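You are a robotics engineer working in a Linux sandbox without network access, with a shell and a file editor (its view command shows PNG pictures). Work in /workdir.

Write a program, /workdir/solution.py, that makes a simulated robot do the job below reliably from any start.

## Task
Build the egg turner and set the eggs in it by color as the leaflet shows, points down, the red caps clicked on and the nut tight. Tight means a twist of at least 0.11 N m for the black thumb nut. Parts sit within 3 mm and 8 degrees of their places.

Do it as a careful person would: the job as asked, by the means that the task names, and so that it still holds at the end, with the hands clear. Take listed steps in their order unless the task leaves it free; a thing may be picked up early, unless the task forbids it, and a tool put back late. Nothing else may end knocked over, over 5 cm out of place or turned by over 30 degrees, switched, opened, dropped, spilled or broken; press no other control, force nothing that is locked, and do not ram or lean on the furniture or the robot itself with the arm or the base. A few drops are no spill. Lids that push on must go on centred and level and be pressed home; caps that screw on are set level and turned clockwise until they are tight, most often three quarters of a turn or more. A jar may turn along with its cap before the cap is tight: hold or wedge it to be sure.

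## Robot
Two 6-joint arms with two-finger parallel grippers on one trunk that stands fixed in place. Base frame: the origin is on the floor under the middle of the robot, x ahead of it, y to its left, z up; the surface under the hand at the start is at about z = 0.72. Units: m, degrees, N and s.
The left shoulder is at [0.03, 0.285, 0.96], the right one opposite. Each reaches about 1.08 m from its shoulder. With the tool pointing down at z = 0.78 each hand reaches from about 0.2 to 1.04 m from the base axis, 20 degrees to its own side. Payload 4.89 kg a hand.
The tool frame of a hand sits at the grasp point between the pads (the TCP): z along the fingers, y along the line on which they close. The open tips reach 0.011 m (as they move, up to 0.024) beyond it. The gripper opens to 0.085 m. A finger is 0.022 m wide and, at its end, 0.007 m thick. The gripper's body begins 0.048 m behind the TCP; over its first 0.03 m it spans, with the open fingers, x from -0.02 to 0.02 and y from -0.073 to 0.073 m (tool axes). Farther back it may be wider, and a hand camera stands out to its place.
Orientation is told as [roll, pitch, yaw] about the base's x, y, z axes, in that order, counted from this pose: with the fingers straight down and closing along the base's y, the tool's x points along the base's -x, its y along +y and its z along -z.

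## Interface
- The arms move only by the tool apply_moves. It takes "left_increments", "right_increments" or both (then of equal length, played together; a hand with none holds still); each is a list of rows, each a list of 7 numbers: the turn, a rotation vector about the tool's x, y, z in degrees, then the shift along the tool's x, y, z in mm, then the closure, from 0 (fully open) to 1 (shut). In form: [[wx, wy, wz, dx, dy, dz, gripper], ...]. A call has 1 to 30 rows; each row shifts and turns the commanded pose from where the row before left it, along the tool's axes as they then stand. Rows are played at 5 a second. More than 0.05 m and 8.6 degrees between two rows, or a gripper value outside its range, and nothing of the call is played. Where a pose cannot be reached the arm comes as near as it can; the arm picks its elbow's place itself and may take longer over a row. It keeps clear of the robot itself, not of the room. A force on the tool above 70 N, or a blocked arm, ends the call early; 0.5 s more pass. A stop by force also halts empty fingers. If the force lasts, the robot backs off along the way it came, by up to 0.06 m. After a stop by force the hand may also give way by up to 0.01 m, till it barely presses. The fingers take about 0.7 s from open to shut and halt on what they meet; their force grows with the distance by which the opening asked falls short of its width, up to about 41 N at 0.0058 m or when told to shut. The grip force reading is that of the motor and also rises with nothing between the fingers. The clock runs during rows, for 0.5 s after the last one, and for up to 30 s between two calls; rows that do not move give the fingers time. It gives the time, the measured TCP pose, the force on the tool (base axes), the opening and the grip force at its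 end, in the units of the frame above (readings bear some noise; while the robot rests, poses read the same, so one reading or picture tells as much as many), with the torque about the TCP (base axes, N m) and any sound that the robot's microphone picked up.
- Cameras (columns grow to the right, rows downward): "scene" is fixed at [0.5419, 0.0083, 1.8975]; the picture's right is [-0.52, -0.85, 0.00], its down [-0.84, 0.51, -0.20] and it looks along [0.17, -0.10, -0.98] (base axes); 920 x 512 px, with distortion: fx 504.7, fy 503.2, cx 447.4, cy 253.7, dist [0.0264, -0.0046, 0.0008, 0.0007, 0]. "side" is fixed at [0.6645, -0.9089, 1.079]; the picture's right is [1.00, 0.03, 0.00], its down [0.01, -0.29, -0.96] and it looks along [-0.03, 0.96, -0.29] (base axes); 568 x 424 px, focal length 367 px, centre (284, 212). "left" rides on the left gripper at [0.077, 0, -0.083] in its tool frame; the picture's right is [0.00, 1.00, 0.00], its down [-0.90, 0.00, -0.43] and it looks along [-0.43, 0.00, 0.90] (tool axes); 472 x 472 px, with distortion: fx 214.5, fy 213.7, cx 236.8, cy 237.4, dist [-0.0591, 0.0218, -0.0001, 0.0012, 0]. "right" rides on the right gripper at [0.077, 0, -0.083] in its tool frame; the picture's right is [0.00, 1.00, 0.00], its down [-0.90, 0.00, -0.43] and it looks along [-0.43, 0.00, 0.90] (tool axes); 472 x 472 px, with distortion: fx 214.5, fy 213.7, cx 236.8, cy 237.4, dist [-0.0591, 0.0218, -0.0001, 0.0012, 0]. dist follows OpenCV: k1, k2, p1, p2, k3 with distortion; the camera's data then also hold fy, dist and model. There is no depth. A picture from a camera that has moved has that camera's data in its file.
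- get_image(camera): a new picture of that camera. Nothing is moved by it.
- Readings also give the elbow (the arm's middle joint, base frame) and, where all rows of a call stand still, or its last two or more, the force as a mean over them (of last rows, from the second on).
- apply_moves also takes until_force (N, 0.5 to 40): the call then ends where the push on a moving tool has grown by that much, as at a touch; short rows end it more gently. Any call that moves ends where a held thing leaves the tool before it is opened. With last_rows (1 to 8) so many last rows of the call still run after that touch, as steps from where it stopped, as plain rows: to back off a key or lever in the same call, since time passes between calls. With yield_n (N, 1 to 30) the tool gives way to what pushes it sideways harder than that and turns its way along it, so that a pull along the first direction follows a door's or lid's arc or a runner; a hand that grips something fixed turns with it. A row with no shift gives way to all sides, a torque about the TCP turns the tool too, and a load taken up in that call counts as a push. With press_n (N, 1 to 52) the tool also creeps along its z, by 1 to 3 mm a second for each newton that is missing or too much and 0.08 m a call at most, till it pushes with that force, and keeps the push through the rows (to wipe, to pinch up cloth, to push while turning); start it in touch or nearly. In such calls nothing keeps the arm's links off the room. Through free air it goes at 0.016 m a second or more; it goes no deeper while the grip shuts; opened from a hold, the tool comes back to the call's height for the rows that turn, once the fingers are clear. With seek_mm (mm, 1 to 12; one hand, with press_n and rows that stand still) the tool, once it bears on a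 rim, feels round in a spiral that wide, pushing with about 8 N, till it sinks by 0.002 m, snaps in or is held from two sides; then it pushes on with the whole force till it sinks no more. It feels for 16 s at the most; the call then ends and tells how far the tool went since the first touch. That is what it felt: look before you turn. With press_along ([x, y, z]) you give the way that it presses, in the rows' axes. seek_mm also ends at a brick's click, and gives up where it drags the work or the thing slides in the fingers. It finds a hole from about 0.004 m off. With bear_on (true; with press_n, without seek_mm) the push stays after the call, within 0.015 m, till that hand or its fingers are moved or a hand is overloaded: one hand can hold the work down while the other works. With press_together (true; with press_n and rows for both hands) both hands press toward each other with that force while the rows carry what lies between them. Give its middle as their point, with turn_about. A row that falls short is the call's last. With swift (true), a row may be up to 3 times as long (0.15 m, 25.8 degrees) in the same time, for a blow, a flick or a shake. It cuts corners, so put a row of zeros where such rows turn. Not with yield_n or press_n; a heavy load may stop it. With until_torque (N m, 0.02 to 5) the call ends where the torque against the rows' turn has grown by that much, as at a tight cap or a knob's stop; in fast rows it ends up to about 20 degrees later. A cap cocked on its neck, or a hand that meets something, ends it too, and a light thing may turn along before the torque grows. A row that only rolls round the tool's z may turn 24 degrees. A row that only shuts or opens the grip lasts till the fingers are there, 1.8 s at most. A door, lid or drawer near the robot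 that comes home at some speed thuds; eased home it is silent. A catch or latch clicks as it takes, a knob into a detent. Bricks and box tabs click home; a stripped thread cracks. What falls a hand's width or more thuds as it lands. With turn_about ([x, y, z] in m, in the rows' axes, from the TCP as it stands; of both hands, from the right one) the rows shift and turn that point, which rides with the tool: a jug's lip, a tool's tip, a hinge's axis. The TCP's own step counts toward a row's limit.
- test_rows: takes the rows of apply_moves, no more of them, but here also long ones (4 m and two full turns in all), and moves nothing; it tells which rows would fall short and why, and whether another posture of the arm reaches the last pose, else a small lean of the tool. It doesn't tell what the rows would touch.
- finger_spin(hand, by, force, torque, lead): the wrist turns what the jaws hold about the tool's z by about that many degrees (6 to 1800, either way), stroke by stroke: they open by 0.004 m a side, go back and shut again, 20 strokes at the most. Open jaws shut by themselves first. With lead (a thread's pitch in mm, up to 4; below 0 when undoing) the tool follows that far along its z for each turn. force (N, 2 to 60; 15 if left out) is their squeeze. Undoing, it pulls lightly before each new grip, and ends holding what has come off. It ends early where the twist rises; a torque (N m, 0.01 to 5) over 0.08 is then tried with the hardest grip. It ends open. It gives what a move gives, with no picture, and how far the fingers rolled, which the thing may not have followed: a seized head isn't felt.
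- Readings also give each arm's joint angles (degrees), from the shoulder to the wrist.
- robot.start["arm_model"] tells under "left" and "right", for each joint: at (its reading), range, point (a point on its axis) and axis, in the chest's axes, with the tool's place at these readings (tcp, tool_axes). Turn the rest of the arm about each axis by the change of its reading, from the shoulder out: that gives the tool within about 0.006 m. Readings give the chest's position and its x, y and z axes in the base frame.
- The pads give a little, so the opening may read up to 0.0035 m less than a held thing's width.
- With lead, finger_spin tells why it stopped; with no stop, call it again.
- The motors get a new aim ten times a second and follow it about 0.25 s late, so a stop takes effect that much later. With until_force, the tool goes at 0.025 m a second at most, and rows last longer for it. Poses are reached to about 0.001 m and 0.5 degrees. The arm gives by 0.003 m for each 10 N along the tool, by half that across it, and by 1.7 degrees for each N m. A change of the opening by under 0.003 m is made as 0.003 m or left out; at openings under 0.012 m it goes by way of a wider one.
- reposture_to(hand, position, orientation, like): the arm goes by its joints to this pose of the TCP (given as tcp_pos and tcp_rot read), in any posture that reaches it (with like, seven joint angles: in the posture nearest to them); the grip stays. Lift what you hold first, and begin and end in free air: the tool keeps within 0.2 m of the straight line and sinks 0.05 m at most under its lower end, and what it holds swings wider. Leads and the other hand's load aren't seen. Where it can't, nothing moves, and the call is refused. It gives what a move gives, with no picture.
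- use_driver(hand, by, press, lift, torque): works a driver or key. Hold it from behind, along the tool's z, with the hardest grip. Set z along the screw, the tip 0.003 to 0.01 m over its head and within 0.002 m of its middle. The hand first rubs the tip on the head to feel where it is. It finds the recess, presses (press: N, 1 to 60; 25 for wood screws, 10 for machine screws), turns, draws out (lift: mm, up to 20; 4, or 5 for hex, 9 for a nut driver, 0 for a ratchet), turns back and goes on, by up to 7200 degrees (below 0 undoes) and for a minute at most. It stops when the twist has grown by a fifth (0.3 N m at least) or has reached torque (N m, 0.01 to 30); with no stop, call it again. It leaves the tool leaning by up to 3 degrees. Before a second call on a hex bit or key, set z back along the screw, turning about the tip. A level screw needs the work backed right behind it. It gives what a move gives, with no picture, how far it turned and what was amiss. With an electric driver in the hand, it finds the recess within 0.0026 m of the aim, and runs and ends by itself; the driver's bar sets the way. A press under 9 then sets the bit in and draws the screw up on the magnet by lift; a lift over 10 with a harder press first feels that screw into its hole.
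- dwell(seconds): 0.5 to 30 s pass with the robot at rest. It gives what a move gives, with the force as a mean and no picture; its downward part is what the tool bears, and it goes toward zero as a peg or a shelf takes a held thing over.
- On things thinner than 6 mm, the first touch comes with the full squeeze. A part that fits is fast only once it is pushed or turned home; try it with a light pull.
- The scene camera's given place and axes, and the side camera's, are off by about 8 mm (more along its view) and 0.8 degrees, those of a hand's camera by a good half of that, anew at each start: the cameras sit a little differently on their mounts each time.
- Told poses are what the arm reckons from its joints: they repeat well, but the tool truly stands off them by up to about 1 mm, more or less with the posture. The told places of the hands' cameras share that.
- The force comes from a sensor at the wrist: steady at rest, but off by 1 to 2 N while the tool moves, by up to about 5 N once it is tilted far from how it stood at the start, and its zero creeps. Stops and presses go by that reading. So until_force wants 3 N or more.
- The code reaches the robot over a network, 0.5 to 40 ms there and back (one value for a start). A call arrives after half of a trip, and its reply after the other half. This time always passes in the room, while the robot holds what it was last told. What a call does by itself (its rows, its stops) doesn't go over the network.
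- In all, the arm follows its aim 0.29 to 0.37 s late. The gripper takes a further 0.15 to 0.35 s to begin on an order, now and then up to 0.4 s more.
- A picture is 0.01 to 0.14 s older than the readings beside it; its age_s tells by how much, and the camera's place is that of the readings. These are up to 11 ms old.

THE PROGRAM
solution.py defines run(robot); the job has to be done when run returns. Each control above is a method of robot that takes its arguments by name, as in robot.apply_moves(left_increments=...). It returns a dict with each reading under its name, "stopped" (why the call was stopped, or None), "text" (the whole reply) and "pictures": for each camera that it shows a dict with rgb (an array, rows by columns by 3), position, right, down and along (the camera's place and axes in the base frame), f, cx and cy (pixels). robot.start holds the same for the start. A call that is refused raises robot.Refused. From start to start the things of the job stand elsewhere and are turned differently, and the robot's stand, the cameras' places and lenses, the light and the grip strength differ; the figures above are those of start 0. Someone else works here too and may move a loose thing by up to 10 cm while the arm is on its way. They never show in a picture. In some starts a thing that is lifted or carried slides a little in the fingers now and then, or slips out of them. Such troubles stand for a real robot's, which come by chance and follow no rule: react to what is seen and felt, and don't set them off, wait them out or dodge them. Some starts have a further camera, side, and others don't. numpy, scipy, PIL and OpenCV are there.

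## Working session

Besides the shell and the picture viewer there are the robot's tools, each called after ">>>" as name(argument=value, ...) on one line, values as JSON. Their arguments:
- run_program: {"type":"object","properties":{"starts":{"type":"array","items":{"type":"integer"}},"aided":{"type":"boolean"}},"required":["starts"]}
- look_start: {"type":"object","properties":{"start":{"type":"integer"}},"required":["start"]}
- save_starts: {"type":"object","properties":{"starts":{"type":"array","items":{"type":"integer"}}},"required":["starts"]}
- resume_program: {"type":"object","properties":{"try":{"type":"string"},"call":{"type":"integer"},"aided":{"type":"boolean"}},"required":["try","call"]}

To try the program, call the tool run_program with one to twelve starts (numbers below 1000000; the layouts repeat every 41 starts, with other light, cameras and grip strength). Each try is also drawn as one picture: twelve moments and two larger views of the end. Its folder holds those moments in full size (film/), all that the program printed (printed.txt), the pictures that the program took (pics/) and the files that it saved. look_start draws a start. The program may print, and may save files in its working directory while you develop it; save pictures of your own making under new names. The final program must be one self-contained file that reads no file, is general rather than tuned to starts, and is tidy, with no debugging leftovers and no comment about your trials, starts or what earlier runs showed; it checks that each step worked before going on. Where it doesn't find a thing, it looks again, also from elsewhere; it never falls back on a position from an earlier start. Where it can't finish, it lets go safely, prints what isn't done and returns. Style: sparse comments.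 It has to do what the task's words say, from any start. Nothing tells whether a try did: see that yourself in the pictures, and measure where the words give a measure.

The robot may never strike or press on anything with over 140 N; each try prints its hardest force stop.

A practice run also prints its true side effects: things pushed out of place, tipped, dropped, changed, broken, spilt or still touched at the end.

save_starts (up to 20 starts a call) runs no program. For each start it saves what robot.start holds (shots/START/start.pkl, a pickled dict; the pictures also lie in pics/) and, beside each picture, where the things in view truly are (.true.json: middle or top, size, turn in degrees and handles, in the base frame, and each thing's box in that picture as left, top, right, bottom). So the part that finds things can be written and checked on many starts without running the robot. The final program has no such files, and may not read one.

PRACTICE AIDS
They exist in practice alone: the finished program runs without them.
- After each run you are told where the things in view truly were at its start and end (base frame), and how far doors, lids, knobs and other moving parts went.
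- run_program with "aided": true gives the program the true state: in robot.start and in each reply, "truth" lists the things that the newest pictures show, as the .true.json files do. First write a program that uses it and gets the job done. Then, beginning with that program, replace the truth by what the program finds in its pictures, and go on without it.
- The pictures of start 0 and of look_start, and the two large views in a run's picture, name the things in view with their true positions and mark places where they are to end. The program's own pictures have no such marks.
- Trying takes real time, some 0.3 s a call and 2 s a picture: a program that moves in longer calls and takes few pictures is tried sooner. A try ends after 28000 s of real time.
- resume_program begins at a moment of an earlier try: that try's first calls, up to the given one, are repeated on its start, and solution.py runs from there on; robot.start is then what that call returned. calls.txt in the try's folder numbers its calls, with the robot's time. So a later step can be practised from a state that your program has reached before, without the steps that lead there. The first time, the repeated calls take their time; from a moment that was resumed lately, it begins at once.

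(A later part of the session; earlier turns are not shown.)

```bash
cd /workdir; cat src/f_plan.py
```

```text
# ---------------------------------------------------------------- planning

BULK = Shape([Box((-17, 17), (-17, 17), (-34, 4), MOUNT), Box((-64, -36), (-16, 16), (-122, -84)),
              Tube(42, (-140, -120)), Tube(48, (-200, -170))], step=8.0).points


@functools.lru_cache(None)
def hand_points(opening):
    """Points on the pads' edges and on the rest of the hand."""
    h, d = opening / 2, finger_drop(opening)
    pads = Shape([Box((-11, 11), (s * h, s * (h + 7.5)), (d - 26.5, d + 11)) for s in (1, -1)], step=4.0).points
    corners = np.array(list(itertools.product((-11, 11), (-h - 7.5, -h, h, h + 7.5), (d + 11,))))
    backs = [(x, s * (h + 8 + 0.36 * up), d + 11 - up) for x in (-9, 0, 9) for s in (1, -1) for up in (3, 7, 11, 15)]
    rest = gripper_shape(opening).points
    return np.vstack([pads, corners, backs]), np.vstack([rest[rest[:, 2] < d - 5.9][::2], BULK])


def gap_to(P, things, most):
    """The least distance from the points to the things, if under most."""
    lo, hi = P.min(0), P.max(0)
    for thing in things:
        middle = thing.middle
        if norm(middle - np.clip(middle, lo, hi)) < thing.shape.radius + most:
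            local = apply(inv(thing.at), P)
            near = ((local > thing.shape.lo - most) & (local < thing.shape.hi + most)).all(1)
            if near.any():
                most = min(most, thing.shape.distance(local[near]).min())
    return most


def hand_gap(arm, T, opening, things, most=12.0, load=None):
    """How near the hand, its wrist and its load come to the things and the table."""
    pads, rest = (apply(T, P) for P in hand_points(round(opening)))
    joints = arm.solve(T)[3][:3]
    if pads[:, 2].min() < TABLE - 1:
        return -1.0
    gap = min(most, rest[:, 2].min() - TABLE, joints[:, 2].min() - TABLE - 70)
    gap = gap_to(joints, things, gap + 70) - 70
    return gap_to(np.vstack([pads, rest] + ([] if load is None else [apply(T, load)])), things, gap)


class Pinch:
    """A way to take a thing: the middle of the grip and the closing direction (None: any across its axis) in the
    thing's axes, its width, how far the tips should pass the middle, the height on it that they stay above, and how
    far the pads stand aside."""

    def __init__(self, middle, across, width, bite, floor, cost=0.0, aside=0.0):
        self.middle, self.across, self.width = np.array(middle, float), across, width
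        self.bite, self.floor, self.cost, self.aside = bite, floor, cost, aside


PINCHES = {CRADLE: [Pinch((0, 0, 4), Y, 14, 3, 1.2), Pinch((0, 0, 4), Z, 8, 3, 0)],
           BAR: [Pinch((0, 0, 15), Y, 6, 7, 9.2)] + [Pinch((0, 0, z), X, 40, 5, 9.2, cost=z - 5) for z in (15, 20)]
           + [Pinch((x, 0, 4), Y, 14, 3, 1.2, cost=6) for x in (-66, 66)],
           MOTOR: [Pinch((0, 0, 40), Y, 30, 14, 22), Pinch((0, 0, 40), X, 40, 14, 22)],
           CAP: [Pinch((0, 0, 8), None, 16, 5, 2.5)], NUT: [Pinch((0, 0, 7), None, 26, 5, 2.2)],
           **{kind: [Pinch((0, 0, 0), None, 43, 9, -28)] for kind in EGGS}}

# Good enough to get a thing out of an awkward place, but not to fit it.
MAKESHIFTS = {CRADLE: [Pinch((s * RING_X, 0, 4), Y, 46, 3, 1.2, cost=8) for s in (1, -1)]
              + [Pinch((s * LINK_X, 0, z), Y, 18, 8, 9, cost=10) for s in (1, -1) for z in (20, 36)]
              + [Pinch((s * RING_X, y, 4), Z, 8, 3, 0, cost=10) for s in (1, -1) for y in (20, -20)],
              BAR: [Pinch((x, 0, 3.5), Y, 14, 3, 1, cost=10) for x in (-95, -40, 40, 95)]
              + [Pinch((x, 0, 3.5), Z, 7, 4, 0, cost=8) for x in (-85, -50, 50, 85)],
              MOTOR: [Pinch((0, 0, z), way, width, 7, 2, cost=6) for z in (12, 26, 44) for way, width in ((Y, 30), (X, 40))]
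              + [Pinch((0, 0, 70), None, 6, 5, 59, cost=12)],
              CAP: [Pinch((0, 0, 8), None, 16, bite, 2.5, cost=8, aside=x) for x, bite in ((7.5, 3), (-7.5, 3), (0, -2))],
              NUT: [Pinch((0, 0, 7), None, 26, bite, 2.2, cost=8, aside=x) for x, bite in ((7.5, 3), (-7.5, 3), (0, -1))],
              **{kind: [Pinch((0, 0, 0), Z, 57, 9, -28, cost=20)]
                 + [Pinch((0, 0, 0), None, 43, bite, -28, cost=cost, aside=x)
                    for x, bite, cost in ((6, 6, 12), (-6, 6, 12), (0, 3, 12), (0, -2.5, 24))] for kind in EGGS}}


def closing_directions(thing, pinch):
    R = thing.at[:3, :3]
    if pinch.across is not None:
        ways = [R @ pinch.across]
    elif thing.lean < 20 or thing.lean > 160:
        ways = [unit(np.cross(turn(Z * yaw) @ X, R[:, 2])) for yaw in range(0, 180, 15)]
    else:
        level = unit(np.cross(Z, R[:, 2]))
        ways = [turn(R[:, 2] * roll) @ level for roll in ((0, 15, -15, 30, -30) if thing.shape.round else (0,))]
    return [s * way for way in ways if abs(way[2]) < thing.kind.slant for s in (1, -1)]


def grasps(thing, fitting):
    """Tool poses in which the jaws can close on the thing, each with its pinch and a cost."""
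    pitches = (0, 4, -4, 8, -8, 13, -13, 19, -19, 26, -26) if thing.lean < 20 else range(-60, 43, 6)
    for pinch in PINCHES[thing.kind] + ([] if fitting else MAKESHIFTS.get(thing.kind, [])):
        tip = finger_drop(pinch.width) + 11
        corners = np.array(list(itertools.product((-11, 11), (-pinch.width / 2 - 7.5, pinch.width / 2 + 7.5), (tip,))))
        for y, pitch in itertools.product(closing_directions(thing, pinch), pitches):
            z = turn(y * -pitch) @ unit(y * y[2] - Z)
            R = np.array([np.cross(y, z), y, z]).T
            middle, back = apply(thing.at, pinch.middle) + pinch.aside * R[:, 0], tip - pinch.bite
            for up, floor in ((Z, TABLE + 1.2), (thing.at[:3, 2], thing.at[:3, 2] @ thing.at[:3, 3] + pinch.floor)):
                if z @ up < -0.2:
                    back = max(back, (floor - ((middle + corners @ R.T) @ up).min()) / -(z @ up))
            if back <= tip - min(pinch.bite, 5 if thing.shape.round else -4.5):
                yield pose(middle - back * z, R), pinch, pinch.cost + angle(z, -Z) / 6


def hold_of(T, thing):
    """How a thing lies in the tool's axes. A round one is spun so that its y points along the tool's y, or its x."""
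    hold = inv(T) @ thing.at
    x, y = hold[int(abs(hold[1, 2]) < 0.7), :2]
    return hold if thing.kind.period else hold @ flat(0, 0, 0, np.degrees(np.arctan2(-x, y)))


class Goal:
    """Where a thing is to go: seats to choose from, on a base or in the room, and the height of the first touch."""

    fitted = False

    def __init__(self, base, seats, entry, steepest=70.0):
        self.base, self.seats, self.entry, self.steepest = base, seats, entry, steepest

    def pose(self, index):
        return self.base.at @ self.seats[index] if self.base else self.seats[index]


class Plan:
    def __init__(self, cost, arm, thing, pinch, grasp, opening):
        self.cost, self.arm, self.thing, self.pinch, self.grasp, self.opening = cost, arm, thing, pinch, grasp, opening


def reach_cost(arm, T, lift=30.0):
    """None if the arm can't come down on T from above, else a cost that grows near the end of its reach."""
    (slack, roll, _, _), above = arm.solve(T), arm.solve(raised(T, lift))[0]
    if min(slack, above) < 1.5 or abs(roll) > 168:
        return None
    return max(0.0, 14 - min(slack, above)) / 3 + max(0.0, abs(roll) - 100) / 50


def column_gap(arm, T, opening, things, most, height):
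    gap = most
    for h in np.arange(0, height, 12.0):
        gap = hand_gap(arm, backed(T, h), opening, things, gap)
        if gap < 0:
            break
    return gap


def best_place(arm, thing, hold, goal, width, things, roll=0.0, limit=np.inf):
    """The cheapest of the goal's poses for a thing held in that way: its cost, its index and the opening to let go."""
    options, best = [], (limit, None, None)
    for index in range(len(goal.seats)):
        T = goal.pose(index) @ inv(hold)
        lean = angle(T[:3, 2], -Z)
        cost = reach_cost(arm, T, goal.entry + 5) if lean <= goal.steepest and abs(T[2, 1]) < thing.kind.slant else None
        if cost is not None:
            options.append((cost + lean / 6 + abs(arm.solve(T)[1] - roll) / 70, index, T))
    for cost, index, T in sorted(options, key=lambda option: option[0]):
        if cost >= best[0]:
            break
        for extra, spare in ((0.0, 12), (1.0, 7)):
            gap = column_gap(arm, T, width + spare, things, 4.0, 50)
            if gap > 0.8 and cost + extra + (4 - gap) < best[0]:
                best = cost + extra + (4 - gap), index, width + spare
            if gap > 3:
                break
    return best


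def best_plan(arms, candidates, goal, scene, limit=60.0):
    """The cheapest way for one of the arms to bring one of the things to the goal. Arms maps each to a cost."""
    options, best = [], None
    for thing in candidates:
        for (T, pinch, cost), arm in itertools.product(grasps(thing, goal.fitted), arms):
            reach = reach_cost(arm, T)
            if reach is not None:
                roll = arm.solve(T)[1]
                cost += reach + arms[arm] + abs(roll - arm.solve(arm.now)[1]) / 70 + norm(T[:3, 3] - arm.now[:3, 3]) / 400
                cost += 8 * sum(within(T, blocked, 12, 15) for blocked in scene.blocked)
                lean = abs(angle(T[:3, 2], -thing.at[:3, 2]) - angle(goal.seats[0][:3, 2], Z))
                if lean <= goal.steepest + 1:
                    options.append((cost + lean / 6, cost, arm, thing, pinch, T, roll))
    hopeless = set()
    for least, cost, arm, thing, pinch, T, roll in sorted(options, key=lambda option: option[0]):
        hold = hold_of(T, thing)
        key = (arm, pinch, *np.round(hold[:3, :3] * 40).ravel())
        if least >= limit:
            break
        if key in hopeless:
            continue
        others = scene.besides(thing)
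        for extra, spare in ((0.0, 16), (1.5, 9)):
            gap = column_gap(arm, T, pinch.width + spare, others, 7.0, 85)
            total = cost + extra + 0.8 * (7 - gap)
            if gap > 1.2 and hand_gap(arm, T, pinch.width + spare, [thing], 2.0) > 1.0 and total + least - cost < limit:
                place, index, _ = best_place(arm, thing, hold, goal, pinch.width, others, roll, limit - total)
                if index is not None:
                    best, limit = Plan(total + place, arm, thing, pinch, T, pinch.width + spare), total + place
                elif best is None:
                    hopeless.add(key)
            if gap > 6:
                break
    return best


def free_cups(scene, egg):
    for board in scene.of(BOARD):
        for xy in CUPS:
            p = np.array([*xy, EGG_IN_CUP])
            if gap_to(apply(board.at, [p]), scene.besides(egg, board), 25.0) >= 25:
                yield board, p


@functools.lru_cache(None)
def leaning_in_cup(lean):
    """The pose of an egg that leans so in a cup, from that of an upright one: as low as the rim lets it."""
    rim, R = circle((0, 0, 24 - EGG_IN_CUP), 18, 2.0)[0], turn(Y * lean)
    poses = (pose((x, 0, z), R) for z in np.arange(0, 8, 0.25) for x in sorted(np.arange(-6, 6.1, 0.25), key=abs))
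    return next(T for T in poses if EGG_SHAPE.distance(apply(inv(T), rim)).min() > -0.05)


def free_spots(scene, thing, rest, effort, yaws):
    """Goals on clear patches of the table for a thing that rests so and is turned by one of the yaws."""
    points, others = apply(rest, thing.shape.few), scene.besides(thing)
    corners = apply(rest, [thing.shape.lo, thing.shape.hi])
    grid = [np.array([x, y, TABLE]) for x in range(400, 1000, 35) for y in range(-600, 800, 35)]
    for p in sorted((p for p in grid if scene.on_table(p, 60)), key=effort):
        if gap_to(np.array([p + 10 * Z]), others, 45.0) >= 45:
            seats = [T @ rest for T in (flat(*p, yaw) for yaw in yaws) if gap_to(apply(T, points), others, 20.0) >= 20
                     and all(scene.on_table(q, 25) for q in apply(T, corners))]
            if seats:
                yield Goal(None, seats + [T @ HALF_TURN for T in seats if abs(rest[2, 2]) < 0.9 and not thing.kind.period], 5)


def route(arm, goal, things, lowest=0):
    """Poses from where the hand is to the goal: up, across as low as is clear of the things, and down."""
    start = arm.now
    opening = max(arm.opening, OPEN * (1 - arm.closure))
    load = apply(arm.hold, arm.held.shape.few) if arm.held else None
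    ends = min(hand_gap(arm, T, opening, things, 18.0, load) for T in (start, goal))
    best = (-np.inf, None)
    for rise, pull in sorted(itertools.product(range(lowest, 300, 25), (0, 90, 180)), key=lambda o: o[0] + o[1]):
        z = max(start[2, 3], goal[2, 3]) + rise
        first = start if rise == 0 and start[2, 3] > z - 40 else arm.within_reach(raised(start, z - start[2, 3]))
        last = goal if rise == 0 and goal[2, 3] > z - 150 else arm.within_reach(raised(goal, z - goal[2, 3]))
        fine, path = [], []
        for step, out in ((14.0, fine), (45.0, path)):
            across = arm.between(first, last, step, step / 5.5)
            bow = pull * np.sin(np.pi * np.arange(1, len(across) + 1) / len(across))
            out += [shifted(T, -X * b) for T, b in zip(across, bow)]
        gap = 18.0
        for T in fine + (arm.between(last, goal, 14.0) if last is not goal else []):
            gap = hand_gap(arm, T, opening, things, gap, load)
            if gap <= best[0]:
                break
        if gap > best[0]:
            up = arm.between(start, first) + [first] if first is not start else []
            down = [last] + arm.between(last, goal) if last is not goal else []
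            best = gap, up + path + down
            if gap > min(16.0, ends - 0.5) and (gap > 8 or rise >= 50):
                break
    return best[1]


def low_route(arm, goal, scene, cell=11.0):
    """Poses that keep a fragile load just over whatever lies below it and go round what is tall, so that it can't
    fall far. None if there is no such way."""
    start, load, middle = arm.now, apply(arm.hold, arm.held.shape.few), apply(arm.hold, arm.held.shape.centre)
    ends = np.array([apply(T, middle)[:2] for T in (start, goal)])
    first, last, things = arm.coordinates(start), arm.coordinates(goal), scene.besides(arm.held)

    def room(T, most):
        return hand_gap(arm, raised(T, 5.5), arm.opening, things, most, load)

    spare = np.array([room(start, 9.0), room(goal, 9.0)])

    @functools.lru_cache(None)
    def lowest(node):
        p = ends[0] + cell * np.array(node)
        far = norm(ends - p)
        R = arm.pose_at(first + (last - first) * far[0] / max(far.sum(), 1e-6))[:3, :3]
        T, wanted = pose(np.r_[p - (R @ middle)[:2], TABLE - (load @ R[2]).min()], R), min(9.0, *(spare + 0.3 * far))
        if not scene.on_table(p, min(70.0, far.min() - 30)) or not arm.reaches(raised(T, 20), min(-2.0, far.min() - 30)):
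            return np.inf, T
        height = 3.5
        while height < 150 and (gap := room(raised(T, height), wanted)) < wanted - 0.01:
            height += max(wanted - gap, 1.0 + max(0.0, height - 30) / 3)
        return height, raised(T, height)

    target = tuple(np.round((ends[1] - ends[0]) / cell).astype(int))
    queue, paths = [(0.0, 0.0, ((0, 0),))], {}
    while queue and target not in paths:
        _, cost, path = heapq.heappop(queue)
        if paths.setdefault(path[-1], path) is path:
            for step in itertools.product((-1, 0, 1), repeat=2):
                node = (path[-1][0] + step[0], path[-1][1] + step[1])
                if node not in paths and lowest(node)[0] < 150:
                    new = cost + np.hypot(*step) * (1 + (lowest(node)[0] / 21) ** 2 + max(0.0, lowest(node)[0] - 36))
                    heapq.heappush(queue, (new + norm(np.subtract(node, target)), new, path + (node,)))
    if target not in paths:
        return None
    poses = [start] + [lowest(node)[1] for node in paths[target][1:-1]] + [goal]
    heights = np.array([apply(T, middle)[2] for T in poses])
    poses = [raised(T, by) for T, by in zip(poses, ndimage.maximum_filter1d(heights, 3) - heights)]
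    return [T for A, B in zip([start] + poses, poses + [goal]) for T in arm.between(A, B, 15.0, 5.0)]
```

```bash
cd /workdir; sed -n 1,290p src/g_job.py
```

```text
# ---------------------------------------------------------------- the job

ANY_YAW = range(0, 360, 15)
HOVER = 70.0
EGG_SQUEEZE = 3.0
CAP_PUSH = 50.0
NUT_TWIST, NUT_PITCH = 0.16, 1.0
TRIM = stiffness((1, 1, 0.15, 0.02, 0.02, 0.2))


class Mishap(Exception):
    """Something went wrong that another attempt may mend."""


class Step(Goal):
    """A part and its seat in the frame. Caps and the nut are done only once they are fast as well."""

    fitted = True

    def __init__(self, name, kind, frame, place, yaws, entry, steepest=70.0):
        super().__init__(frame, [flat(*place, yaw) for yaw in yaws], entry, steepest)
        self.name, self.kind, self.thing = name, kind, None
        self.fast, self.checked = kind not in (CAP, NUT), False

    @property
    def done(self):
        return bool(self.thing) and self.fast

    def holds(self, thing):
        if thing.kind is not self.kind or (self.kind is CRADLE and thing.at[:3, 0] @ self.base.at[:3, 0] < 0):
            return False
        above = np.clip(thing.at[2, 3] - self.pose(0)[2, 3], 0, 0 if self.fast else 7.5)
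        return alike(self.kind, thing.at, raised(self.pose(0), above), 3, 10 if self.kind in (CAP, NUT) else 5.5)


def leaflet_steps(frame):
    slots = list(enumerate(SLOTS, 1))
    return ([Step(f"cradle {n}", CRADLE, frame, (0, y, CRADLE_SEAT), [0], 42) for n, y in slots]
            + [Step("motor", MOTOR, frame, (LINK_X, POCKET_Y, MOTOR_SEAT), [90, -90], 14),
               Step("link bar", BAR, frame, (LINK_X, 0, BAR_SEAT), [90, -90], 18)]
            + [Step(f"cap {n}", CAP, frame, (LINK_X, y, BAR_TOP), ANY_YAW, 10) for n, y in slots]
            + [Step("thumb nut", NUT, frame, (LINK_X, POCKET_Y, BAR_TOP), ANY_YAW, 10, steepest=4.5)]
            + [Step(f"{side} {kind.name}", kind, frame, (x, y, CRADLE_SEAT + EGG_IN_RING), ANY_YAW, 14.5)
               for kind, y in zip(EGGS[::-1], SLOTS[::-1]) for side, x in (("back", RING_X), ("front", -RING_X))])


def centred(hold, pinch, kind):
    """How a thing lies in the hand once the jaws have squared and centred it."""
    if pinch.across is not None:
        way = hold[:3, :3] @ pinch.across
        R = turn(swing(way, Y * np.sign(way[1])))
    else:
        R = np.eye(3) if kind in EGGS else turn(swing(hold[:3, 2], hold[:3, 2] * (1, 0, 1)))
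    R = R @ hold[:3, :3]
    return pose(apply(hold, pinch.middle) * (1, 0, 1) - R @ pinch.middle, R)


class Job:
    def __init__(self, robot):
        self.robot, self.scene, self.steps = robot, Scene(), []
        self.arms = [Arm(robot, side) for side in ("left", "right")]
        self.active, self.headroom, self.searches = self.arms[0], 0, collections.Counter()

    # ------------------------------------------------------------ getting about

    def park(self, arm):
        goal = hand_pose((420, arm.sign * 680, 1020), arm.sign * 30)
        if norm((arm.now - goal)[:3, 3]) > 40:
            arm.play(route(arm, goal, self.scene.besides(arm.held), self.headroom))

    def travel(self, arm, goal):
        self.active = arm
        self.park(self.arms[arm is self.arms[0]])
        for again in range(2):
            low = arm.held and arm.held.kind in EGGS and not again and low_route(arm, goal, self.scene)
            stopped = arm.play(low or route(arm, goal, self.scene.besides(arm.held), self.headroom))
            self.check_hold(arm)
            if not stopped or within(arm.now, goal, 10, 5):
                return
            self.headroom = min(self.headroom + 50, 100)
        raise Mishap("the way was blocked")

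    def check_hold(self, arm):
        if arm.held and arm.opening < arm.gripped - 1.5:
            thing, arm.held = arm.held, None
            arm.rise(50)
            self.find_again(thing)
            raise Mishap(f"the {thing.kind.name} slipped out")

    # ------------------------------------------------------------ looking

    def look_from(self, x, left_y, right_y, z):
        paths = [arm.between(arm.now, arm.within_reach(hand_pose((x, y, z)), 20))
                 for arm, y in zip(self.arms, (left_y, right_y))]
        self.arms[0].play(paths[0], (self.arms[1], paths[1]))
        return [arm.look() for arm in self.arms]

    def outlook(self, arm, spot, height, roll, pitch=0.0):
        """A pose from which the arm's camera looks down on a spot, as near to it as is in reach and clear."""
        out = unit((spot - arm.shoulder) * (1, 1, 0))
        load = apply(arm.hold, arm.held.shape.few) if arm.held else None
        aim = hand_pose((*spot[:2], TABLE + 30), np.degrees(np.arctan2(out[1], out[0])) + roll, pitch)
        for back in range(0, 400, 20):
            T = shifted(aim, (height - 30) * aim[:3, 2] / aim[2, 2] - back * out)
            if arm.reaches(T, 10) and hand_gap(arm, T, OPEN, self.scene.besides(arm.held), 20.0, load) > 15:
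                break
        return arm.within_reach(T, 10)

    def inspect(self, spot, height, rolls=(-80, 0, 80), pitch=12.0, arm=None):
        """Pictures of a spot from several sides."""
        holding = [a for a in self.arms if a.held]
        arm = arm or min(holding or self.arms, key=lambda a: norm((self.outlook(a, spot, height, 0)[:3, 3] - spot)[:2])
                         + 50 * (a is not self.active) + norm(spot - a.shoulder) / 20)
        if not arm.held:
            arm.shape_jaws(OPEN)
        views = []
        for roll in rolls[::-1 if arm.solve(arm.now)[1] > 0 else 1]:
            self.travel(arm, self.outlook(arm, spot, height, roll, pitch))
            views.append(arm.look())
        return views

    def survey(self):
        scene, pictures = self.scene, self.robot.start["pictures"]
        views = [View(pictures[arm.side], arm.camera, arm.opening) for arm in self.arms if arm.side in pictures]
        for stand in ((520, 330, -200, 1080), (700, 250, -150, 1120), (600, 600, 100, 1120), (600, 0, -500, 1120)):
            views += self.look_from(*stand)
            if scene.find_frame(views):
                break
        else:
            raise Mishap("the frame wasn't found")
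        x, y, _ = scene.frame.middle
        views += self.look_from(x, y + 300, y - 350, 1060)
        for arm in self.arms[::-1]:
            close = self.inspect(scene.frame.middle - 10 * X, 195, (-70, 0, 70), 0.0, arm)
            fit = calibrate(arm.camera, [v for v in views if v.camera is arm.camera] + close, scene.frame)
            scene.frame.at = fit.at
            views.append(close[1])
        scene.find_table(views)
        scene.gather(views)
        self.steps = leaflet_steps(scene.frame)
        self.search(scene.frame.middle)

    def search(self, near):
        """Looks for what is missing, first near a place and then farther and farther from it, twice at most."""
        scene = self.scene
        grid = [np.array([x, y, TABLE]) for x in range(400, 1101, 175) for y in range(-800, 1100, 230)]
        seats = [Thing(s.kind, raised(s.pose(0), h)) for s in self.steps if not s.thing for h in (0, 5)[:2 - s.fast]]
        for spot in [near] + sorted(filter(scene.on_table, grid), key=lambda p: norm(p - near)):
            earlier = min((self.searches[kind] for kind in scene.missing()), default=2)
            if earlier >= 2:
                return
            views = self.inspect(spot, (200, 150)[earlier])
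            for base in [scene.frame] + scene.of(BOARD):
                if norm(base.middle - spot) < 250:
                    scene.follow(base, views)
            scene.gather(views, spot, [t for t in seats if norm(t.middle - spot) < 200])
        self.searches.update(scene.missing())

    def take_bearings(self):
        """Finds out where the frame and the board stand now; either may have been pushed."""
        self.active.rise(max(0.0, TABLE + 170 - self.active.now[2, 3]))
        for base in [self.scene.frame] + self.scene.of(BOARD):
            if not any(self.scene.follow(base, self.inspect(base.middle, height, (-50, 50))) for height in (200, 300)):
                base.lost = base.kind is BOARD

    def find_again(self, thing):
        thing.lost, thing.base, self.searches[thing.kind] = True, None, 0
        self.search(thing.middle)

    # ------------------------------------------------------------ taking things

    def plan(self, things, goal, arms=None):
        costs = {arm: 4.0 * (arm is not self.active) for arm in arms or self.arms}
        return best_plan(costs, things, goal, self.scene)

    def sight(self, arm, thing):
        """Looks at a thing that is about to be taken. False if it isn't there."""
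        prior = stiffness((8, 8, 0.6, 3, 3, 6)) if thing.kind in EGGS else FLAT
        return self.scene.refit(thing, [arm.look()], prior, 6) is not False

    def approach(self, plan, goal):
        """Brings the hand over the thing and plans anew on what it sees there, till the plan stands."""
        arm, thing = plan.arm, plan.thing
        for _ in range(4):
            arm.shape_jaws(plan.opening)
            self.travel(arm, arm.within_reach(backed(plan.grasp, HOVER), 1.0))
            before = thing.at
            if not self.sight(arm, thing):
                self.find_again(thing)
                if thing.lost or not alike(thing.kind, before, thing.at, 4, 8):
                    raise Mishap(f"the {thing.kind.name} wasn't where it had been")
                self.travel(arm, arm.within_reach(backed(plan.grasp, HOVER), 1.0))
            old, plan = plan, self.plan([thing], goal, [arm])
            if plan is None and alike(thing.kind, before, thing.at, 2, 7):
                old.grasp = shifted(old.grasp, (thing.middle - apply(before, thing.shape.centre)) * (1, 1, 0))
                return old
            if plan is None:
                break
            if within(old.grasp, plan.grasp, 15, 20):
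                return plan
        raise Mishap(f"no way to take the {thing.kind.name} showed")

    def pick(self, plan):
        arm, thing, pinch = plan.arm, plan.thing, plan.pinch
        arm.shape_jaws(plan.opening)
        heights = [HOVER - 5, *np.arange(HOVER - 15, -1, -5)]
        arm.play([arm.within_reach(backed(plan.grasp, h), 1.0) for h in heights], until_force=5)
        before, trouble = thing.at, None
        if arm.now[2, 3] - plan.grasp[2, 3] > 3:
            trouble = "the fingers met something over the"
        elif self.sight(arm, thing) and not alike(thing.kind, before, thing.at, 3, 8):
            trouble = "the hand had to come again for the"
        else:
            arm.jaws(pinch.width - EGG_SQUEEZE if thing.kind in EGGS else 0)
            if abs(arm.opening - pinch.width) > (1.8 if thing.kind in EGGS else 2.2):
                arm.jaws(plan.opening)
                trouble = "the fingers missed the"
        if trouble:
            self.scene.blocked.append(plan.grasp)
            arm.rise(HOVER)
            self.find_again(thing)
            raise Mishap(f"{trouble} {thing.kind.name}")
        arm.held, arm.hold = thing, centred(hold_of(arm.now, thing), pinch, thing.kind)
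        arm.gripped, thing.base = arm.opening, None
        arm.rise(4 if thing.kind in EGGS else 40)
        self.check_hold(arm)
        self.slid(arm, arm.look())

    def slid(self, arm, view):
        """Whether the thing has slid in the fingers; if so, notes how it lies now."""
        thing, axes = arm.held, arm.now[:3, :3]
        covers = self.scene.covers([view], thing)
        kept = Fit(thing, [view], stiffness((0.3, 0.15, 0.2, 0.1, 0.3, 0.1), axes), 1.5, covers)
        slides = [(0, 0, 0), (0, 5, 0), (0, 10, 0), (0, 16, 0), (4, 0, 0), (-4, 0, 0), (0, 0, 10), (0, 0, -10)]
        fits = [Fit(Thing(thing.kind, moved(thing.at, np.r_[axes @ (x, 0, z), axes @ Y * roll])), [view],
                    stiffness((1.5, 0.15, 1.5, 0.2, 5, 0.2), axes), 4, covers)
                for x, z, roll in slides[:1 if kept.sharp > 0.7 else None]]
        best = max(fits, key=lambda fit: fit.sharp - 0.01 * norm(fit.thing.middle - thing.middle))
        across = norm(np.cross(best.thing.middle - thing.middle, unit(thing.middle - view.eye)))
        if best.sharp < max(0.45, kept.sharp + 0.12) or (across < 0.7 and within(best.at, thing.at, np.inf, 2.5)):
            return False
        thing.at, arm.hold = best.at, inv(arm.now) @ best.at
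        return True

    # ------------------------------------------------------------ putting them down

    def aim(self, arm, seat, height):
        return arm.within_reach(raised(seat, height) @ inv(arm.hold), 0.5)

    def height(self, arm, seat):
        return arm.held.middle[2] - apply(seat, arm.held.shape.centre)[2]

    def line_up(self, arm, goal, index):
        """Looks at the thing in the hand and at its seat, and brings it right over the seat. False if either has
        moved so far that the way there needs planning again."""
        for _ in range(3):
            before, view = self.aim(arm, goal.pose(index), 0), arm.look()
            self.slid(arm, view)
            if goal.base and self.scene.refit(goal.base, [view], TRIM, 3) is False:
                self.take_bearings()
                self.search(goal.base.middle)
                return False
            if not within(before, self.aim(arm, goal.pose(index), 0), 6, 4):
                return False
            T = self.aim(arm, goal.pose(index), goal.entry + 3)
            settled = norm((T - arm.now)[:2, 3]) < 1.5 and arm.now[2, 3] - T[2, 3] < 5
            arm.go(T, 10)
            self.check_hold(arm)
            if settled:
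                break
        return True

    def lower(self, arm, seat):
        """Lowers the thing till it bears. Gives its height over the seat."""
        top = self.height(arm, seat)
        deepest = -1.6 if arm.held.kind in EGGS else -3.1
        heights = np.r_[np.arange(top - 3, 5, -3.0), np.arange(min(top - 1, 4.5), deepest, -1.5)]
        arm.play([self.aim(arm, seat, h) for h in heights], until_force=5)
        self.check_hold(arm)
        return self.height(arm, seat)

    def insert(self, arm, goal, index):
        """Brings the thing down into its seat, feeling for the way in if it stops short. False if it isn't in;
        an egg is left wherever it comes to bear."""
        kind, seat, fitted = arm.held.kind, goal.pose(index), goal.fitted
        short, earlier = {CAP: 5.0, NUT: 8.0}.get(kind, 2.0) if fitted else 6.0, len(arm.heard)
        if self.lower(arm, seat) > short and fitted and kind not in EGGS:
            arm.press(10, 5, seek_mm=3)
```

```bash
cd /workdir; sed -n 290,560p src/g_job.py
```

```text
            arm.press(10, 5, seek_mm=3)
            self.check_hold(arm)
        if self.height(arm, seat) > short + 1:
            return kind in EGGS
        if fitted and kind is CAP:
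            arm.press(CAP_PUSH, 10)
            goal.fast = "snap" in arm.heard[earlier:]
        elif fitted and kind is NUT:
            arm.spin(360, NUT_TWIST, NUT_PITCH)
        elif fitted and kind not in EGGS and self.slid(arm, arm.look()):
            return alike(kind, arm.held.at, seat, 2.5, 3)
        return True

    def put(self, arm, goal, width):
        thing, scene, hover = arm.held, self.scene, goal.entry + (3 if arm.held.kind in EGGS else 15)
        for _ in range(4):
            _, index, opening = best_place(arm, thing, arm.hold, goal, width, scene.besides(thing), arm.solve(arm.now)[1])
            if index is None:
                raise Mishap(f"the {thing.kind.name} lies badly in the hand")
            self.travel(arm, self.aim(arm, goal.pose(index), hover))
            if self.line_up(arm, goal, index):
                if self.insert(arm, goal, index):
                    break
                arm.rise(max(0.0, hover - self.height(arm, goal.pose(index))))
        else:
            raise Mishap(f"the {thing.kind.name} didn't go in")
        arm.held, thing.base = None, goal.base
        scene.move(thing, raised(goal.pose(index), 5 * (thing.kind is NUT and goal.fitted)))
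        arm.jaws(opening)
        arm.rise(55)
        self.confirm(arm, thing)

    def confirm(self, arm, thing):
        """Checks that a thing just let go of is where it was left; if not, finds out where it is."""
        before = thing.at
        shows = self.scene.refit(thing, [arm.look()], stiffness((1, 1, 0.3, 1, 1, 1)), 3)
        if shows is False or not alike(thing.kind, before, thing.at, 2.3, 4):
            self.find_again(thing)

    def carry(self, plan, goal):
        plan = self.approach(plan, goal)
        self.pick(plan)
        self.put(plan.arm, goal, plan.pinch.width)

    def step_for(self, thing):
        return next(s for s in self.steps if s.kind is thing.kind and s.thing in (None, thing))

    def stopovers(self, thing):
        """Places to set a thing down on its way to its seat, the handiest first."""
        target, kind = self.step_for(thing).pose(0), thing.kind

        def effort(p):
            return max(norm(p - arm.shoulder) for arm in self.arms) + norm(p - target[:3, 3]) / 3

        if kind in EGGS:
            cups = sorted(free_cups(self.scene, thing), key=lambda cup: effort(apply(cup[0].at, cup[1])))
            for lean in (0, 30, 60, 90, 120):
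                for board, p in cups if lean == 0 or lean < thing.lean + (-25 if thing.base else 25) else ():
                    yield Goal(board, [flat(*p, yaw) @ leaning_in_cup(lean) @ spin for yaw in ANY_YAW
                                       for spin in (np.eye(4), HALF_TURN)[:1 + (lean > 0)]], 14.5)
            return
        turns = np.array(sorted(range(-180, 180, 15), key=abs))
        for rest in sorted(kind.rests + kind.tips, key=lambda rest: angle(rest[:3, 2], Z)):
            lean, yaws = angle(rest[:3, 2], Z), yaw_of(target) + turns[:13 if kind is CRADLE and thing.lean < 20 else None]
            if lean > max(20, thing.lean - 20):
                yaws = turns[:5] - np.degrees(np.arctan2(-rest[1, 2], -rest[0, 2]))
            if lean < thing.lean + 25:
                yield from itertools.islice(free_spots(self.scene, thing, rest, effort, yaws), 6)

    def rearrange(self, thing):
        """Moves a thing to where, and turns it so that, it can be taken for its seat. False if there is no way."""
        if thing.kind in EGGS:
            views = self.inspect(thing.middle, 120, (-60, 60), 0.0)
            fit = self.scene.match(thing, views, self.scene.covers(views, thing), doubt=4)
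            if fit.sharp < 0.6:
                self.find_again(thing)
                return True
            self.scene.move(thing, fit.at)
        for stopover in self.stopovers(thing):
            at, thing.at = thing.at, stopover.pose(0)
            onward = angle(at[:3, 2], Z) > 20 or self.plan([thing], self.step_for(thing))
            thing.at = at
            plan = onward and self.plan([thing], stopover)
            if plan:
                self.carry(plan, stopover)
                return True
        return False

    def set_down(self, arm):
        """Empties the hand: onto a free place if one is in reach, else straight down onto what is below."""
        thing, width = arm.held, arm.gripped + 0.5
        try:
            for stopover in self.stopovers(thing):
                if best_place(arm, thing, arm.hold, stopover, width, self.scene.besides(thing))[1] is not None:
                    self.put(arm, stopover, width)
                    break
        except Mishap as mishap:
            print(f"setting down the {thing.kind.name}: {mishap}")
        if arm.held:
            self.let_go(arm)
            self.find_again(thing)

    def let_go(self, arm):
        fall = arm.held.points[:, 2].min() - TABLE + 3
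        arm.play([raised(arm.now, -h) for h in np.arange(0, max(fall, 1), 3.0)], until_force=4)
        arm.held = None
        arm.jaws(arm.gripped + 12)
        arm.rise(70)

    # ------------------------------------------------------------ making fast

    def over(self, step, opening, tips):
        """The arm, and its most upright pose, that has the fingertips at that height on the axis of the step's seat."""
        spot = apply(step.pose(0), Z * tips)
        for pitch, roll, arm in itertools.product((0, 1, 2, 3, 4, 6, 9, 13), (0, 45, -45, 90, -90),
                                                  sorted(self.arms, key=lambda a: a is not self.active)):
            out = spot - arm.shoulder
            T = hand_pose(spot, np.degrees(np.arctan2(out[1], out[0])), pitch) @ pose(R=turn(Z * roll))
            T = T @ pose(-Z * (finger_drop(opening) + 11))
            if reach_cost(arm, T, 22) is not None and column_gap(arm, T, opening, self.scene.besides(step.thing), 2.0, 30) > 1:
                return arm, T
        raise Mishap(f"the {step.name} is out of reach")

    def come_over(self, step, opening, tips):
        arm, T = self.over(step, opening, tips)
        arm.shape_jaws(opening)
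        self.travel(arm, arm.within_reach(raised(T, 35), 1.0))
        self.scene.refit(step.base, [arm.look()], TRIM, 3)
        return self.over(step, opening, tips)

    def click(self, step):
        """Pushes a cap home with the shut fingertips."""
        arm, T = self.come_over(step, 0, 16)
        earlier = len(arm.heard)
        arm.play([arm.within_reach(raised(T, h), 0.5) for h in (25, 15, *np.arange(10, -3, -1.5))], until_force=5)
        arm.press(CAP_PUSH, 12)
        eased = arm.now[2, 3] - T[2, 3]
        arm.rise(50)
        step.fast = "snap" in arm.heard[earlier:] or eased < 1

    def tighten(self, step):
        """Runs the nut down its stud till it takes the twist."""
        arm, T = self.come_over(step, 38, 4.5)
        arm.play([arm.within_reach(raised(T, h), 0.5) for h in np.arange(25, -1, -5)], until_force=5)
        for _ in range(3):
            stopped = arm.spin(1020, NUT_TWIST, NUT_PITCH)
            if stopped:
                break
            arm.jaws(38)
            arm.go(T, 10)
        arm.jaws(38)
        arm.rise(55)
        self.scene.move(step.thing, step.pose(0))
        self.confirm(arm, step.thing)
        step.fast = "rose to the torque" in stopped and step.thing.at[2, 3] < step.pose(0)[2, 3] + 2

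    # ------------------------------------------------------------ the steps

    def take_stock(self, step):
        """Notes whether the step's seat holds its part."""
        step.thing = next((t for t in self.scene.besides(*(a.held for a in self.arms)) if step.holds(t)), None)
        if step.thing:
            step.thing.base = step.base
            self.scene.move(step.thing, step.thing.at)
        elif step.kind in (CAP, NUT):
            step.fast = False

    def attempt(self, step):
        if step.thing:
            return self.click(step) if step.kind is CAP else self.tighten(step)
        free = [t for t in self.scene.besides(*(s.thing for s in self.steps)) if t.kind in PINCHES]
        column = np.vstack([raised(step.pose(0), h)[:3, 3] + step.kind.shape.few @ step.pose(0)[:3, :3].T for h in (0, 15)])
        in_the_way = [t for t in free if gap_to(column, [t], 2.0) < 2]
        things = in_the_way or [t for t in free if t.kind is step.kind]
        if not things:
            self.search(self.scene.frame.middle)
            raise Mishap(f"no {step.kind.name} was found")
        plan = self.plan([t for t in things if t.kind is step.kind and t.lean < 20], step)
        neighbours = [t for t in free if t not in things and gap_to(t.points, things, 25.0) < 25]
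        if plan:
            self.carry(plan, step)
        elif not any(map(self.rearrange, things + neighbours)):
            self.find_again(things[0])
            raise Mishap(f"no {step.kind.name} can be reached")

    def dare(self, step, action, *arguments):
        """Does something toward a step; after a mishap the hands are left empty."""
        try:
            return action(*arguments)
        except (Mishap, self.robot.Refused) as mishap:
            print(f"{step.name}: {mishap}")
            if self.active.held:
                self.set_down(self.active)
                self.take_bearings()
            return True

    def stand_eggs(self):
        """Stands lying eggs in the board's cups, where they can't roll and aren't fenced in later."""
        for step in self.steps:
            for _ in range(3):
                lying = [t for t in self.scene.of(step.kind) if t.kind in EGGS and t.lean > 20]
                if not lying or not self.dare(step, self.rearrange, lying[0]):
                    break

    def build(self):
        for step in self.steps:
            for _ in range(8):
                if step.done:
                    break
                self.dare(step, self.attempt, step)
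                self.take_stock(step)
            if not step.done and step.kind not in EGGS:
                return

    def review(self):
        """Looks at the work from several sides. Eggs that lean and caps that stand proud are to be done again."""
        scene, popped = self.scene, any("pop" in arm.heard for arm in self.arms)
        views = self.inspect(scene.frame.middle, 170, pitch=22.0)
        scene.follow(scene.frame, views)
        for step in [s for s in self.steps if s.done and not s.kind.period]:
            thing = step.thing
            covers = scene.covers(views, thing)
            fit = scene.match(thing, views, covers, NEAR, 3)
            if fit.sharp > 0.5 and fit.seen > 0.5:
                scene.move(thing, fit.at)
            elif thing.kind in EGGS:
                self.find_again(thing)
            if thing.kind in EGGS:
                self.take_stock(step)
            elif thing.kind is CAP and not step.checked and (popped or thing.at[2, 3] > step.pose(0)[2, 3] + 0.5):
                step.fast, step.checked = False, True

    def work(self):
        self.survey()
        self.stand_eggs()
        for _ in range(3):
            self.build()
            done = [s for s in self.steps if s.done]
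            self.review()
            if all(s.done for s in done):
                break

    def finish(self):
        for arm in sorted(self.arms, key=lambda a: a is not self.active):
            if arm.held:
                self.let_go(arm)
            self.park(arm)
        left = [s.name for s in self.steps if not s.done or not s.holds(s.thing)] if self.steps else ["everything"]
        print("not done: " + ", ".join(left) if left else "the egg turner is built and loaded")


def run(robot):
    job = Job(robot)
    try:
        job.work()
    except (Mishap, robot.Refused) as mishap:
        print(mishap)
    finally:
        job.finish()
```

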